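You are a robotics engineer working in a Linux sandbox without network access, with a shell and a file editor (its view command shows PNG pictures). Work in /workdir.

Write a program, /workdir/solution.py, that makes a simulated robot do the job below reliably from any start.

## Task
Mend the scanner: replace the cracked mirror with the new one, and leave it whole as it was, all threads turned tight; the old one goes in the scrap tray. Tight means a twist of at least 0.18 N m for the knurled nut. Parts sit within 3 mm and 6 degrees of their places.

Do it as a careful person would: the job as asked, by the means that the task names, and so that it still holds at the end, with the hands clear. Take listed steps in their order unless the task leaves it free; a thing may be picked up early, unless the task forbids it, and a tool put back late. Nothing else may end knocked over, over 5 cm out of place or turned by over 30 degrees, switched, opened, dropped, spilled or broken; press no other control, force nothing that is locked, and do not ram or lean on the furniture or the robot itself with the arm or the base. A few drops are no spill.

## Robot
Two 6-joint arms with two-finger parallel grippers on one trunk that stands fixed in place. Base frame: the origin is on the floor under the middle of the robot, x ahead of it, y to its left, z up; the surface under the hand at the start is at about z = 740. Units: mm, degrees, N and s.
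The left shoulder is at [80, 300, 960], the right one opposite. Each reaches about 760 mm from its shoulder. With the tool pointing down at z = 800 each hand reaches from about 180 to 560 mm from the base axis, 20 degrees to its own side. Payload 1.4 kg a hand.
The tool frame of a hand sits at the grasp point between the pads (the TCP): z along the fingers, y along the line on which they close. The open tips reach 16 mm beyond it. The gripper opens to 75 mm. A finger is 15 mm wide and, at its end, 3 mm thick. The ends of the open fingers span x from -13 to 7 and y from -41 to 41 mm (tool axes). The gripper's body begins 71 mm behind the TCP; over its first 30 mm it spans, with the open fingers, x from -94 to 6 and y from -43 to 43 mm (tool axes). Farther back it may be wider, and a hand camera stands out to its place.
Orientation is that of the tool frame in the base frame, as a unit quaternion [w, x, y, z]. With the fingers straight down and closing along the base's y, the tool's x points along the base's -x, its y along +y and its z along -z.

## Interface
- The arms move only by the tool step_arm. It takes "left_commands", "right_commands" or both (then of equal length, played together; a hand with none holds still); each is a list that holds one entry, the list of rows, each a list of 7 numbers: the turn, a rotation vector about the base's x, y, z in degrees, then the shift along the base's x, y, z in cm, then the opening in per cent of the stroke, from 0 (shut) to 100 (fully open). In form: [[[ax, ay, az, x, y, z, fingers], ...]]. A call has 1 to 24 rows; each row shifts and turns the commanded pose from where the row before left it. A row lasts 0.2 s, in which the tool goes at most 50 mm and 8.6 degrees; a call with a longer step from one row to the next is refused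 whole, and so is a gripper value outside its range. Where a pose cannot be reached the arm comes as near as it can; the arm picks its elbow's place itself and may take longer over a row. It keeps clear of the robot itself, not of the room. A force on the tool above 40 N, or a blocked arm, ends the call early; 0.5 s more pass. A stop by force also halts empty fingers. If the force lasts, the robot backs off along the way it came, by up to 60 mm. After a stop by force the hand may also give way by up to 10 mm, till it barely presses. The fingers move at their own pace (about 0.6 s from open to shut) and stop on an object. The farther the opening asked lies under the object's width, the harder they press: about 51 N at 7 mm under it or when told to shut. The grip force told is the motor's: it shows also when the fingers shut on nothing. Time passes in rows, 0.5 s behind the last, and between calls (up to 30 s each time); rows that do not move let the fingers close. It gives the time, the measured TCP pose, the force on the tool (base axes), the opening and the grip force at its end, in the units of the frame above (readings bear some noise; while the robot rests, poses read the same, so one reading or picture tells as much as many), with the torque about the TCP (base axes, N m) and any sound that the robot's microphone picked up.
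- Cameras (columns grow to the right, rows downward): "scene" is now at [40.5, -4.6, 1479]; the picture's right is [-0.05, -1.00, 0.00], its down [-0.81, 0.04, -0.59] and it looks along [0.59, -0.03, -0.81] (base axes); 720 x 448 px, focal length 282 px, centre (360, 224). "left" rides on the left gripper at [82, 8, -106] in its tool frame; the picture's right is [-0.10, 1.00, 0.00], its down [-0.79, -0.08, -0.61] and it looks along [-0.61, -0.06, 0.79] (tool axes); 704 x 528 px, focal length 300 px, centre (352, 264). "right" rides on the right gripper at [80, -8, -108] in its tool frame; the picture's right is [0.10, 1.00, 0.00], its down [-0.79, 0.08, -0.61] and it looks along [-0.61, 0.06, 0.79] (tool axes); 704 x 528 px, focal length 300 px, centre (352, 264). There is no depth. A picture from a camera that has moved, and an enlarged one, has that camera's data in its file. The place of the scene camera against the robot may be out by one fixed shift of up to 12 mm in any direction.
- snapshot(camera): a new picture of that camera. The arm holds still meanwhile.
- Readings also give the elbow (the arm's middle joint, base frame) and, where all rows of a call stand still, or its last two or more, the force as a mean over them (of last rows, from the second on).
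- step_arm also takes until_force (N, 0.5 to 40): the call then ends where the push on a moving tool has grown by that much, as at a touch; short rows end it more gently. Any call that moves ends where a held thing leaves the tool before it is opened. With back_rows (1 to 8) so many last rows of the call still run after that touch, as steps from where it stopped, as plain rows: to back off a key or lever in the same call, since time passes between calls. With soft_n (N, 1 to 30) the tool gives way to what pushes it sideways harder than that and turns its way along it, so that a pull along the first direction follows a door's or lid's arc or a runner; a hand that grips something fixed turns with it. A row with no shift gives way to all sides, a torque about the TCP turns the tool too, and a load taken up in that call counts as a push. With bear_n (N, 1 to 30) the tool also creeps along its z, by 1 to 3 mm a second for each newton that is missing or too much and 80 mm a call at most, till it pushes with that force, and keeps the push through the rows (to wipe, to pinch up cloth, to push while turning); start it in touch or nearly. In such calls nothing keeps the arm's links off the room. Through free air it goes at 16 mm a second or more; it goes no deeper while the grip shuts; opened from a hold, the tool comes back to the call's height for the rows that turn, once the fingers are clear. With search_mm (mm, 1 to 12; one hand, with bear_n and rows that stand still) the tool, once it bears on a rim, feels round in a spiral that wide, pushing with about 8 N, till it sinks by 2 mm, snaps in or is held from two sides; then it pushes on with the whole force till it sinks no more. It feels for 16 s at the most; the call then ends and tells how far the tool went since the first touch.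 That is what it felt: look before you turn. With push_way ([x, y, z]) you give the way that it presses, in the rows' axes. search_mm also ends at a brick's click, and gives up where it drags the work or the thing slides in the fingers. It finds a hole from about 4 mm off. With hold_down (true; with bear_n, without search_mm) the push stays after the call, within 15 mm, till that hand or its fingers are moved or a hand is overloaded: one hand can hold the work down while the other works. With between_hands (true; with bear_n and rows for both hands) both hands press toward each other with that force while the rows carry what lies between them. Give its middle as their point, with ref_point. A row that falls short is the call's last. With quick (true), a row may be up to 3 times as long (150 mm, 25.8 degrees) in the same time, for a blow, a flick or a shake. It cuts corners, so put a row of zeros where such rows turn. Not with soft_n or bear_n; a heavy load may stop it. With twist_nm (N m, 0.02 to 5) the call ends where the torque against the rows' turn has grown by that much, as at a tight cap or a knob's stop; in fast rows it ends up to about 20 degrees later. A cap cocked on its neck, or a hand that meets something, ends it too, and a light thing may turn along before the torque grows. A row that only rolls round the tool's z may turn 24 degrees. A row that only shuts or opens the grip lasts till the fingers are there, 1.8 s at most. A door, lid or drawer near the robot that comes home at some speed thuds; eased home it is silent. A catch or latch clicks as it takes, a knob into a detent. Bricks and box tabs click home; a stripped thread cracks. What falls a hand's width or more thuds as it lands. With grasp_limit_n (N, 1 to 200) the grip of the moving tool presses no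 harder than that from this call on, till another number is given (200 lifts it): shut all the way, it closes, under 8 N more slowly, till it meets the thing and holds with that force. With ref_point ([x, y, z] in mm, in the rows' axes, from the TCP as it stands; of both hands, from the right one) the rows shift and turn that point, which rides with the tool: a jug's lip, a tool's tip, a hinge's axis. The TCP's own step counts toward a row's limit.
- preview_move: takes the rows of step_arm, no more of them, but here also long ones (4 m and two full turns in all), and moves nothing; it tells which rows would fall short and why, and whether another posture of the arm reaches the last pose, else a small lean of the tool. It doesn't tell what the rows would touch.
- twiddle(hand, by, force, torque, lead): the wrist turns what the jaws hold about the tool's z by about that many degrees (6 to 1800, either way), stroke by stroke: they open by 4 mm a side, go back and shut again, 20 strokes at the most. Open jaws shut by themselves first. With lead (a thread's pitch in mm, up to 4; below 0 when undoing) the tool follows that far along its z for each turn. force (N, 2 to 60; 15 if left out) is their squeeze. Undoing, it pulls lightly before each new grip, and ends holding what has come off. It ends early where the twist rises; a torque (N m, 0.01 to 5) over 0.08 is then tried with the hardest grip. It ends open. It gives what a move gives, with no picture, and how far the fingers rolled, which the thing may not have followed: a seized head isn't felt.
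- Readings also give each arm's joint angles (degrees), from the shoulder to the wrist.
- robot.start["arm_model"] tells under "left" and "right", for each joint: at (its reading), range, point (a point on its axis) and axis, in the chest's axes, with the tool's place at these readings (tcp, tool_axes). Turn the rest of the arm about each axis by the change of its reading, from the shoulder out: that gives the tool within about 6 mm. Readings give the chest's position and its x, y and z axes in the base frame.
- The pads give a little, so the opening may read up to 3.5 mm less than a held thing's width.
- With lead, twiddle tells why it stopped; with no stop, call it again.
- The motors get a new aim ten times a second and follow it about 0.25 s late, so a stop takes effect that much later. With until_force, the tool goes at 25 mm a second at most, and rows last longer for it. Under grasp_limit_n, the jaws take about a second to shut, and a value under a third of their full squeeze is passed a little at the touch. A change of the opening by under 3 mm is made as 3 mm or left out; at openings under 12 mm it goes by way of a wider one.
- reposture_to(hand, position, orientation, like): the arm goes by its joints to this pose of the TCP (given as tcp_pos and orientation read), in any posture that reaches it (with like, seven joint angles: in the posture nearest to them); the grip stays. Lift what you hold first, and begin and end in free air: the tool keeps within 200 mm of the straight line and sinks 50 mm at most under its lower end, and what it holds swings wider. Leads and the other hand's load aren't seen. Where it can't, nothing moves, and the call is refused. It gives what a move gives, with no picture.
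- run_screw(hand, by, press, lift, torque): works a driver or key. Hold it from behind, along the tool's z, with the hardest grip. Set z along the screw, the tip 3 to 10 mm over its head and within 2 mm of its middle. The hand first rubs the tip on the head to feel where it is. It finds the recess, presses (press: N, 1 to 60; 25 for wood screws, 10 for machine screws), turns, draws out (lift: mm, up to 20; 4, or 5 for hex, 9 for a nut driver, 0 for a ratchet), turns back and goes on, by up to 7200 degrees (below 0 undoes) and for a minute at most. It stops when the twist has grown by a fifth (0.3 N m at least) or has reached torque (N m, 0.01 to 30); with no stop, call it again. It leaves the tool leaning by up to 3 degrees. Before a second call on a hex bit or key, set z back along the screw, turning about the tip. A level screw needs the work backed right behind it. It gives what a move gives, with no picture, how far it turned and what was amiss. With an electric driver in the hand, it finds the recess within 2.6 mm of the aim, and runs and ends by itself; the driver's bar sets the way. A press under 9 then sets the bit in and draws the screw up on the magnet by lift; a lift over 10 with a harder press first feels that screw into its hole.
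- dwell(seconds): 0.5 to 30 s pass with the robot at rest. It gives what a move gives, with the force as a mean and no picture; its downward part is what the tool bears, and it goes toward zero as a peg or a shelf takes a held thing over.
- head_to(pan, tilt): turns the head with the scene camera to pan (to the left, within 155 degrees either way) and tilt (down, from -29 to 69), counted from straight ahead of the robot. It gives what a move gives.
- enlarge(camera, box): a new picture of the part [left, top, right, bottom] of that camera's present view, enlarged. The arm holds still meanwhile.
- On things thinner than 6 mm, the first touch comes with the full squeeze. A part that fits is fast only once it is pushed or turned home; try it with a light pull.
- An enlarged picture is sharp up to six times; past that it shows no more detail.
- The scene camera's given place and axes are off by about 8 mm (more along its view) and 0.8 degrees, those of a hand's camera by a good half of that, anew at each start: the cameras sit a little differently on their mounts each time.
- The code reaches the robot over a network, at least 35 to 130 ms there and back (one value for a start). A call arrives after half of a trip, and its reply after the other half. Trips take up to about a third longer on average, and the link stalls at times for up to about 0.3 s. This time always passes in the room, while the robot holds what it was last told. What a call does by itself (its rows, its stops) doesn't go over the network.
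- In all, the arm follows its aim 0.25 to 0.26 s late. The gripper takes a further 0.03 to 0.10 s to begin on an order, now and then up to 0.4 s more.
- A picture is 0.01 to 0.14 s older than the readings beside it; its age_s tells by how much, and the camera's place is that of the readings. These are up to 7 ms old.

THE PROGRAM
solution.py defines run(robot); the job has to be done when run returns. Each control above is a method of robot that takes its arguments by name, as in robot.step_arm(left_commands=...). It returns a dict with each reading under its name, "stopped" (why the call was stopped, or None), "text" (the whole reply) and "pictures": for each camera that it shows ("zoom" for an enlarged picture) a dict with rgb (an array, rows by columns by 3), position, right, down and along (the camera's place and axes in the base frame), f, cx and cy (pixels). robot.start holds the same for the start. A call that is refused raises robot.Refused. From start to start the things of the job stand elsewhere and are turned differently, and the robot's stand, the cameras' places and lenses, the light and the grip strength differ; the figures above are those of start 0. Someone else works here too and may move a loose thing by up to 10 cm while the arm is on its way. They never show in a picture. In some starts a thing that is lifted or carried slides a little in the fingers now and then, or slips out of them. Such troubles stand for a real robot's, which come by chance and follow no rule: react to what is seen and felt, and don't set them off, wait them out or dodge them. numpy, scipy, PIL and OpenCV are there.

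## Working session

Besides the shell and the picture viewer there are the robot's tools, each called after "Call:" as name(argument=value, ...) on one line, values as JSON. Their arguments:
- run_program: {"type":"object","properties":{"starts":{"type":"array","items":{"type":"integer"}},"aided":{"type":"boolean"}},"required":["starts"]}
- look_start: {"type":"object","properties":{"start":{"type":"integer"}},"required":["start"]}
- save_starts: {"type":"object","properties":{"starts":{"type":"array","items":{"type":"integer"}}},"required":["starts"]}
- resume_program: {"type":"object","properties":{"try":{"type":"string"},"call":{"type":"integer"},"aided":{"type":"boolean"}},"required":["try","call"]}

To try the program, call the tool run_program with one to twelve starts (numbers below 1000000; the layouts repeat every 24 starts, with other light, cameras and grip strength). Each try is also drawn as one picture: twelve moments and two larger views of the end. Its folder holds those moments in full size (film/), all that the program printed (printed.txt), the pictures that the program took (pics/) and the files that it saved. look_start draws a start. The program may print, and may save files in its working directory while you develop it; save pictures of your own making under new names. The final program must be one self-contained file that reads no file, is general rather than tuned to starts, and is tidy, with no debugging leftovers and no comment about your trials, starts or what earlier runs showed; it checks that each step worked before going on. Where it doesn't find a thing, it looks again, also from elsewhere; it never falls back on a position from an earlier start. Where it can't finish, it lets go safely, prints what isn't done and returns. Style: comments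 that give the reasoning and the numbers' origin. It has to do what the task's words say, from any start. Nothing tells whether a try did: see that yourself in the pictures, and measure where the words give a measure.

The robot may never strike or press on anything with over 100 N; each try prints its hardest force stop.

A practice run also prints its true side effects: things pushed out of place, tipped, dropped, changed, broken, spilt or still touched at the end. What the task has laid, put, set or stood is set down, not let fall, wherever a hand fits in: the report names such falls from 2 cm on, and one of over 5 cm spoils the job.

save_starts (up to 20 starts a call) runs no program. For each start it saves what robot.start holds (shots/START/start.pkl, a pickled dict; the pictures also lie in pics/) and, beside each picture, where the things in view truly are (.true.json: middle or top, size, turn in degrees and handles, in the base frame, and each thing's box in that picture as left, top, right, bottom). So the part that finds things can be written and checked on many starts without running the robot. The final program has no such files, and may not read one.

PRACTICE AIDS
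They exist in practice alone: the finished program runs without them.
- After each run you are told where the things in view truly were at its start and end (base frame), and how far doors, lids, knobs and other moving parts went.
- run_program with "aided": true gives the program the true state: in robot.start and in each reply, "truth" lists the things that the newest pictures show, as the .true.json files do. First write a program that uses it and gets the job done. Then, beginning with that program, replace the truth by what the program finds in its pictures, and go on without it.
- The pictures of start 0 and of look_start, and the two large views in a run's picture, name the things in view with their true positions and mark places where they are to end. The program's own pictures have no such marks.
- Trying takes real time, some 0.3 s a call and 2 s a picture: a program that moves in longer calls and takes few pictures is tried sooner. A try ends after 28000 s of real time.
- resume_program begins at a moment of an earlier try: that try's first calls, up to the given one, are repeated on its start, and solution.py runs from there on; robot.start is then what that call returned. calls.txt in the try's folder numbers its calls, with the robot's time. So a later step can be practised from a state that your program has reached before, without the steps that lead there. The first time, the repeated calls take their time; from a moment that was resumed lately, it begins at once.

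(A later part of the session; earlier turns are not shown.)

```bash
cd /workdir; cut -c1-260 runs/049_start168/calls.txt | head -90
```

```text
1 4.6 s step_arm
2 7.8 s step_arm
3 8.9 s head_to
4 9.0 s snapshot
5 9.2 s enlarge
6 9.4 s enlarge
7 21.8 s step_arm
8 22.9 s dwell
9 23.0 s enlarge
10 23.3 s snapshot
11 32.0 s enlarge
12 34.9 s step_arm
13 36.0 s dwell
14 36.1 s enlarge
15 38.7 s step_arm
16 39.8 s dwell
17 39.9 s enlarge
18 43.1 s step_arm
19 44.2 s dwell
20 44.2 s enlarge
21 47.7 s step_arm
22 48.8 s dwell
23 48.9 s enlarge
24 51.6 s step_arm
25 52.7 s dwell
26 52.8 s enlarge
27 56.2 s step_arm
28 57.2 s dwell
29 57.3 s enlarge
30 60.2 s step_arm
31 61.3 s dwell
32 61.3 s enlarge
33 67.3 s enlarge
34 70.2 s step_arm
35 71.3 s dwell
36 71.4 s enlarge
37 76.3 s enlarge
38 80.1 s step_arm
39 81.2 s dwell
40 81.3 s enlarge
41 86.0 s step_arm
42 87.1 s dwell
43 87.1 s enlarge
44 88.5 s step_arm
45 89.8 s step_arm
46 91.4 s step_arm
47 95.8 s step_arm
48 100.2 s step_arm
49 101.3 s dwell
50 101.4 s enlarge
51 101.6 s enlarge
52 103.2 s step_arm
53 104.4 s step_arm
54 108.8 s step_arm
55 113.3 s step_arm
56 114.5 s step_arm
57 118.9 s step_arm
58 123.4 s step_arm
59 124.6 s step_arm
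60 129.0 s step_arm
61 133.8 s step_arm
62 134.9 s dwell
63 135.0 s enlarge
64 135.2 s enlarge
65 136.8 s step_arm
66 138.0 s step_arm
67 142.4 s step_arm
68 146.8 s step_arm
69 148.1 s step_arm
70 152.5 s step_arm
71 156.9 s step_arm
72 158.1 s step_arm
73 162.5 s step_arm
74 166.9 s step_arm
75 167.9 s dwell
76 168.1 s enlarge
77 168.3 s enlarge
78 169.8 s step_arm
79 171.0 s step_arm
80 175.4 s step_arm
81 180.3 s step_arm
82 181.4 s step_arm
83 185.9 s step_arm
84 190.3 s step_arm
85 191.5 s step_arm
86 195.9 s step_arm
87 200.3 s step_arm
88 201.4 s dwell
89 201.4 s enlarge
90 201.7 s enlarge
```

View /workdir/runs/049_start168/film.png

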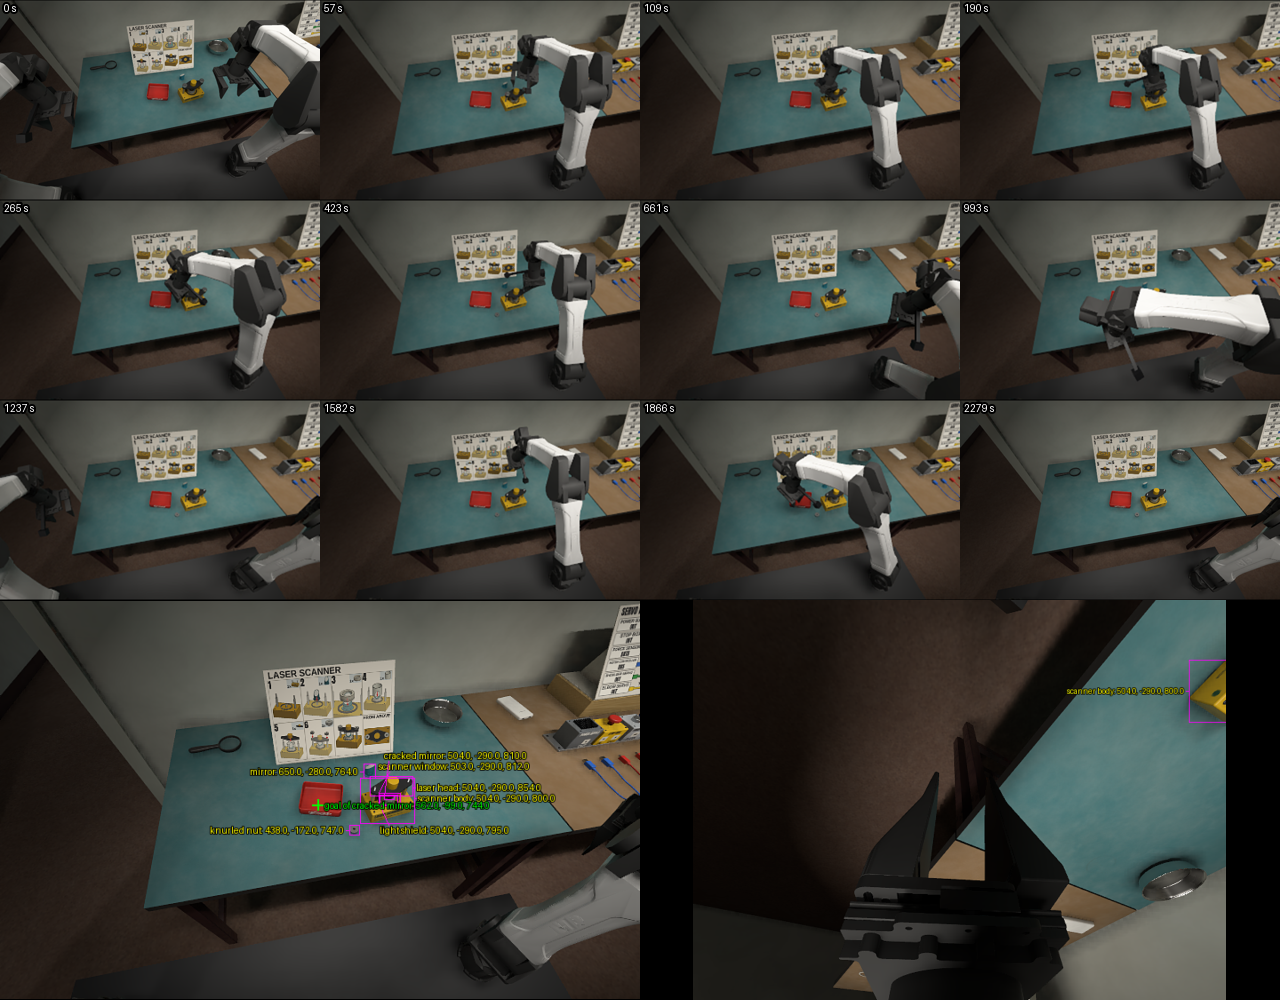

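View /workdir/runs/049_start176/film.png

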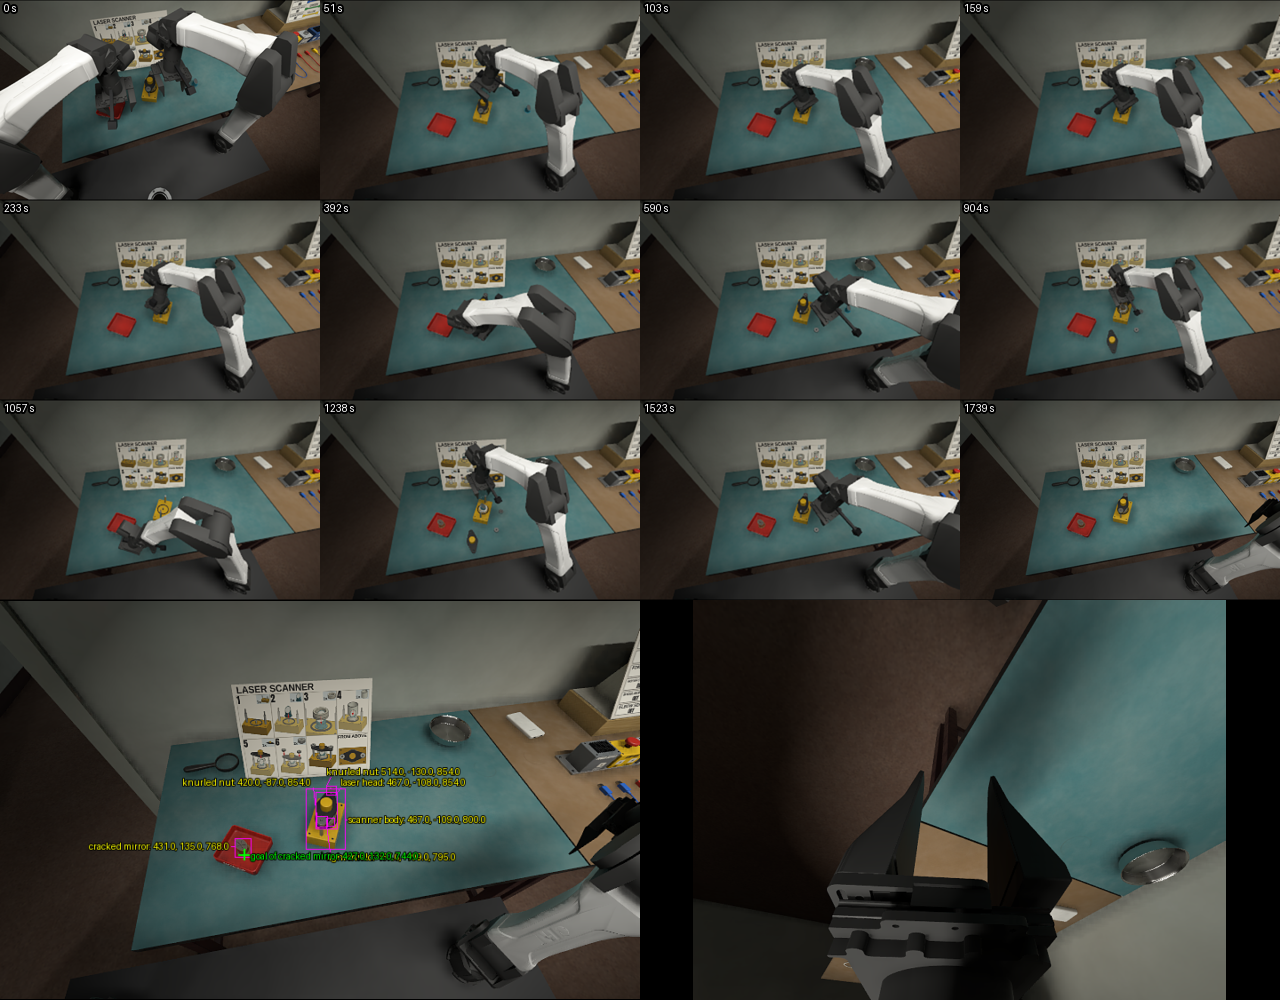

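```bash
cd /workdir && cat src/40_arm.py src/90_run.py
```

```text
# ---------------------------------------------------------------- the arms

# Link sizes, from robot.start["arm_model"]: shoulder offset, upper arm, forearm, wrist link.
SHOULDER, UPPER, FORE, LINK = 20.0, 264.0, 252.2, 74.0
ELBOW_ZERO = 13.75                     # the elbow's reading when the arm is straight
WRIST = np.array([-44.0, 0.0, -166.3])  # where the last two axes meet, in the tool frame


def posture(base, T):
    """Joint angles (swing, shoulder, elbow, pitch, side, roll) for a tool pose, and the joints'
    points and axes. Beyond reach the elbow comes out straight."""
    wrist = apply(T, WRIST)
    swing = np.arctan2(wrist[1] - base[1], wrist[0] - base[0])
    up, out = np.array([0, 0, 1.0]), np.array([np.cos(swing), np.sin(swing), 0])
    across, z = np.array([-out[1], out[0], 0]), T[:3, 2]

    def way(angle):
        return out * np.sin(angle) + up * np.cos(angle)

    pitch = np.arctan2(z @ out, z[2]) % (2 * np.pi)
    shoulder, knuckle = base + SHOULDER * out, wrist - LINK * way(pitch)
    span = knuckle - shoulder
    bend = np.arccos(np.clip((span @ span - UPPER ** 2 - FORE ** 2) / (2 * UPPER * FORE), -1, 1))
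    rise = np.arctan2(span @ out, span[2]) - np.arctan2(FORE * np.sin(bend), UPPER + FORE * np.cos(bend))
    roll = np.arctan2(-way(pitch + np.pi / 2) @ T[:3, 1], way(pitch + np.pi / 2) @ T[:3, 0])
    angles = np.degrees([swing, rise, bend, pitch - rise - bend, np.arcsin(z @ across), roll])
    angles += [0, 0, ELBOW_ZERO, -ELBOW_ZERO, 0, 0]
    points = np.array([base, shoulder, shoulder + UPPER * way(rise), knuckle, wrist, wrist])
    return angles, points, np.array([up, across, across, across, way(pitch - np.pi / 2), z])


def joint_room(angles):
    """Degrees to the nearest joint limit (arm_model's ranges). The elbow stays 14 degrees short
    of straight, where the arm could no longer correct along its length."""
    _, rise, elbow, pitch, side, roll = angles
    return min(118 - rise, 88 + rise, elbow - ELBOW_ZERO - 14, 165 - elbow, 88 - abs(pitch),
               80 - abs(side), 118 - abs(roll))


class Survey:
    """A Kalman filter for where the hands truly are. Its state is the scanner's x, y and yaw and,
    for each arm: six joint offsets, a shift of its base and of its tool, the sag of three joints
    with reach, and a slack (backlash) that fades as the hand travels."""
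    # The task gives some millimetres and 2 to 6 degrees in all, most of which lies in the light wrist.
    ARM_SPREAD = np.r_[0.5, 1.0, 1.2, 3.5, 2.5, 1.5, [12.0] * 3, 0.5, 0.3, 1.0, 0.4, 0.4, 0.3]
    SLACK = np.r_[[0.6] * 3, [0.15] * 3]

    def __init__(self):
        spread = np.r_[self.ARM_SPREAD, self.SLACK]
        self.x = np.zeros(3 + 2 * len(spread))
        self.P = np.diag(np.r_[30, 30, 10, spread, spread] ** 2)
        self.block = {"left": np.arange(3, 24), "right": np.arange(24, 45)}
        self.seen_from = {}

    def body(self, x=None):
        x = self.x if x is None else x
        return upright(x[0], x[1], DECK, x[2])

    def loosen_body(self, mm, degrees):
        self.P[:3, :3] += np.diag([mm, mm, degrees]) ** 2

    def kept_slack(self, side, reading):
        step = gap(self.seen_from.get(side, reading), reading)
        return np.exp(-norm(step[:3]) / 120 - norm(step[3:]) / 60)

    def true_pose(self, arm, reading, x=None):
        e = (self.x if x is None else x)[self.block[arm.side]]
        _, points, axes = posture(arm.base, reading)
        offsets = e[:6].copy()
        offsets[1:4] += e[12:15] * norm((points[4] - points[1:4])[:, :2], axis=1) / (400, 250, 70)
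        turns = Rotation.from_rotvec(np.radians(axes * offsets[:, None])).as_matrix()
        T = pose(e[6:9])
        for point, R in zip(points, turns):
            T = T @ pose(point - R @ point, R)
        return moved(T @ reading @ pose(e[9:12]), e[15:] * self.kept_slack(arm.side, reading))

    def update(self, arm, reading, found):
        """Take in a fit of the body in that arm's camera."""
        slack, kept = self.block[arm.side][15:], self.kept_slack(arm.side, reading)
        self.x[slack] *= kept
        self.P[slack] *= kept
        self.P[:, slack] *= kept
        self.P[slack, slack] += self.SLACK ** 2 * max(1 - kept ** 2, 0.3)
        self.seen_from[arm.side] = reading

        def miss(x):
            seen = inv(self.true_pose(arm, reading, x) @ arm.mount) @ self.body(x)
            return gap(np.eye(4), inv(found.T) @ seen)

        noise = np.linalg.inv(found.information + 1e-4 * np.eye(6)) * 2 + np.diag([0.1] * 3 + [0.08] * 3) ** 2
        x, H = self.x.copy(), np.zeros((6, len(self.x)))
        for _ in range(2):
            here = miss(x)
            for i in np.r_[0:3, self.block[arm.side]]:
                H[:, i] = (miss(x + 0.01 * np.eye(len(x))[i]) - here) / 0.01
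            innovation = -here - H @ (self.x - x)
            S = H @ self.P @ H.T + noise
            # Far beyond chance: the scanner has been moved, or the joints' offsets were too sure.
            if innovation @ np.linalg.solve(S, innovation) > 25:
                self.loosen_body(norm(innovation[:3]) + 1, norm(innovation[3:]) + 0.5)
                joints = self.block[arm.side][:6]
                self.P[joints, joints] += (self.ARM_SPREAD[:6] / 5) ** 2
                S = H @ self.P @ H.T + noise
            gain = self.P @ H.T @ np.linalg.inv(S)
            x = self.x + gain @ innovation
        self.x, self.P = x, self.P - gain @ S @ gain.T


class Arm:
    """One arm, moved by true poses of its tool."""

    def __init__(self, robot, side, survey):
        self.robot, self.side, self.survey = robot, side, survey
        self.sign = 1 if side == "left" else -1
        shoulder = robot.start["arm_model"][side]["point"]
        self.base = np.array(robot.start["chest position"]) + [shoulder[0][0], shoulder[0][1], shoulder[1][2]]
        # The camera's nominal place in the tool frame (task description) and its turn as first told.
        self.take(robot.start)
        told = Picture(robot.start["pictures"][side]).told
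        self.nominal = pose((80, 8 * self.sign, -108), (inv(self.reading) @ told)[:3, :3])
        self.mount, self.calibrated, self.views = self.nominal, False, 0
        self.opening = self.width
        self.aim = self.reading   # the commanded pose, which the robot doesn't tell; None when lost track of
        self.margin = 0.0         # degrees of the joints' ranges that are given up after falling short
        self.at_rest = True

    def take(self, reply):
        w, x, y, z = reply[self.side + "_orientation"]
        self.reading = pose(reply[self.side + "_tcp_pos"], Rotation.from_quat([x, y, z, w]).as_matrix())
        self.width = reply[self.side + "_gripper_width"]
        self.force = np.array(reply.get(self.side + "_mean force", reply[self.side + "_wrist_force"]))
        self.torque = np.array(reply[self.side + "_ft_torque"])
        self.reply = reply
        return reply

    @property
    def tool(self):
        return self.survey.true_pose(self, self.reading)

    def reading_for(self, T, rounds=3):
        reading = T
        for _ in range(rounds):
            reading = reading @ inv(self.survey.true_pose(self, reading)) @ T
        return reading

    def play(self, steps, openings=None, **options):
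        """Send steps (shift, turn) of the commanded pose, 24 a call; stop with the first call that stops."""
        openings = [self.opening] * len(steps) if openings is None else openings
        rows = [[*map(float, step[3:]), *map(float, step[:3] / 10), float(np.clip(mm / 0.75, 0, 100))]
                for step, mm in zip(steps, openings)]
        self.opening, self.at_rest = openings[-1], False
        options = {name: value for name, value in options.items() if value is not None}
        for i in range(0, len(rows), 24):
            reply = self.take(self.robot.step_arm(**{self.side + "_commands": [rows[i:i + 24]]}, **options))
            stopped = reply["stopped"] or "out of reach" in reply["text"]
            if "out of reach" in reply["text"]:
                self.margin = min(self.margin + 2, 6)
            lost = stopped or self.aim is None or "bear_n" in options
            self.aim = None if lost else reduce(moved, steps[i:i + 24], self.aim)
            if stopped:
                return False
        return True

    def lagging(self):
        """The pose from which to count the next steps. Counting from the reading makes up for what
        friction leaves; but only so far, lest the command runs away from a hand that is held up."""
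        lead = np.zeros(6) if self.aim is None else gap(self.reading, self.aim)
        excess = [v * max(0, 1 - most / max(norm(v), 1e-9)) for v, most in ((lead[:3], 9), (lead[3:], 3))]
        return moved(self.reading, np.concatenate(excess))

    def steps_along(self, poses, mm=30, degrees=7):
        """Steps from the present reading through true poses, none longer than mm or degrees."""
        steps, here, last = [], self.tool, self.lagging()
        for goal in poses:
            way = gap(here, goal)
            n = int(np.ceil(max(norm(way[:3]) / mm, norm(way[3:]) / degrees, 1e-6)))
            for k in range(1, n + 1):
                reading = self.reading_for(moved(here, way * k / n))
                steps.append(gap(last, reading))
                last = reading
            here = goal
        if len(steps) > 2:   # ease in and out, or the soft arm swings
            steps = [steps[0] / 3, steps[0] * 2 / 3, *steps[1:-1], steps[-1] * 2 / 3, steps[-1] / 3]
        return steps

    def move(self, *poses, mm=30, degrees=7, **options):
        done = self.play(self.steps_along(poses, mm, degrees), **options)
        if done and self.aim is None:   # in free air the tool rests within 3.5 mm of its command
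            self.aim = self.reading
        return done

    def settle(self, T, within, tries=3):
        """Friction leaves the tool a millimetre or two off its command: correct that by the readings."""
        for _ in range(tries):
            miss = gap(self.tool, T)
            if norm(miss[:2]) < within and abs(miss[2]) < 1.5 * within and norm(miss[3:]) < within:
                return
            self.play([step * 0.4 for step in self.steps_along([T], 15, 5) for _ in range(2)] + [np.zeros(6)])
        if norm(gap(self.tool, T)[:3]) > 4:
            self.margin = min(self.margin + 2, 6)
            raise Trouble(f"the {self.side} hand falls short of its place")

    def rest(self):
        """A stretched arm swings on by some millimetres after a move, which its motors don't show."""
        if not self.at_rest:
            self.take(self.robot.dwell(seconds=0.5))
        self.at_rest = True

    def grip(self, mm):
        self.play([np.zeros(6)] * 3, [mm] * 3)

    def sink(self, mm, push):
        """Go down by about this much, or a few millimetres more, but only till the load bears with
        that push. Free of it, the tool creeps 1.5 mm a call for each newton."""
        floor = self.tool[2, 3] - mm
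        while True:
            z = self.tool[2, 3]
            rows = int(np.clip((z - floor) / 2, 0, 7))
            self.play([np.r_[0, 0, -1.2, 0, 0, 0]] * rows + [np.zeros(6)] * 6, bear_n=push, push_way=[0, 0, -1])
            if z - self.tool[2, 3] < 0.6 * push + 1.2 * rows or self.tool[2, 3] < floor - 6:
                return

    def feel_in(self):
        """Feel round on a rim till the load drops into its hole."""
        self.play([np.zeros(6)] * 2, bear_n=6, push_way=[0, 0, -1], search_mm=3)

    @property
    def camera(self):
        return self.tool @ self.mount

    def picture(self, points=None, span=130):
        """A hand picture, enlarged round these points (tool frame) if given. Its camera's pose is
        also the freshest and finest reading of the tool."""
        self.rest()
        if points is None:
            picture = Picture(self.robot.snapshot(camera=self.side)["pictures"][self.side])
        else:
            picture = enlarged(self.robot, self.side, apply(inv(self.mount), points), span)
        self.reading = picture.told @ inv(self.nominal)
        return picture

    def calibrate(self):
        """Find how the camera truly sits on its mount, from the outline of the open fingers."""
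        picture = self.picture(box((8, -30), (-50, 50), (22, -30)))
        found = search(picture, lambda T: finger_edges(picture, T, self.width), inv(self.nominal),
                       [4] * 3 + [0.3] * 3, 12, lifts=range(-12, 13, 2))
        if found.share > 0.7:
            self.mount, self.calibrated = inv(found.T), True
        return self.calibrated


def enlarged(robot, camera, points, span=130, rim=12):
    """The part of a camera's view that holds these points (camera frame), at least 'span' mm wide."""
    lens = robot.start["pictures"][camera]
    size = np.array(lens["rgb"].shape[1::-1])
    pixels = lens["f"] * points[:, :2] / np.maximum(points[:, 2:], 20) + [lens["cx"], lens["cy"]]
    low, high = np.clip(pixels.min(0) - rim, 0, size), np.clip(pixels.max(0) + rim, 0, size)
    least = lens["f"] * span / max(points[:, 2].mean(), 20) / size[0]
    half = size / 2 * np.clip(max(*(high - low) / size, least), 0.25, 1)
    middle = np.clip((low + high) / 2, half, size - half)
    corners = [int(round(v)) for v in np.r_[middle - half, middle + half]]
    return Picture(robot.enlarge(camera=camera, box=corners)["pictures"]["zoom"])


def run(robot):
    """Every step starts from what is known of the parts, so one that has failed is simply begun again:
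    eight times at most, or twice if that means searching the whole table."""
    job = Job(robot)
    steps, mishaps = job.steps(), 0
    while steps and mishaps < 8:
        name, action, *arguments = steps[0]
        try:
            if mishaps:
                job.recover()
            action(*arguments)
        except (Trouble, robot.Refused, ValueError, cv2.error) as trouble:   # the last two: a useless picture
            print(f"While trying to {name}: {trouble}.")
            mishaps += 4 if isinstance(trouble, Lost) else 1
        else:
            steps, mishaps = steps[1:], 0
    job.withdraw()
    print(f"Not done: {'; '.join(step[0] for step in steps)}." if steps else "The scanner is mended.")
```

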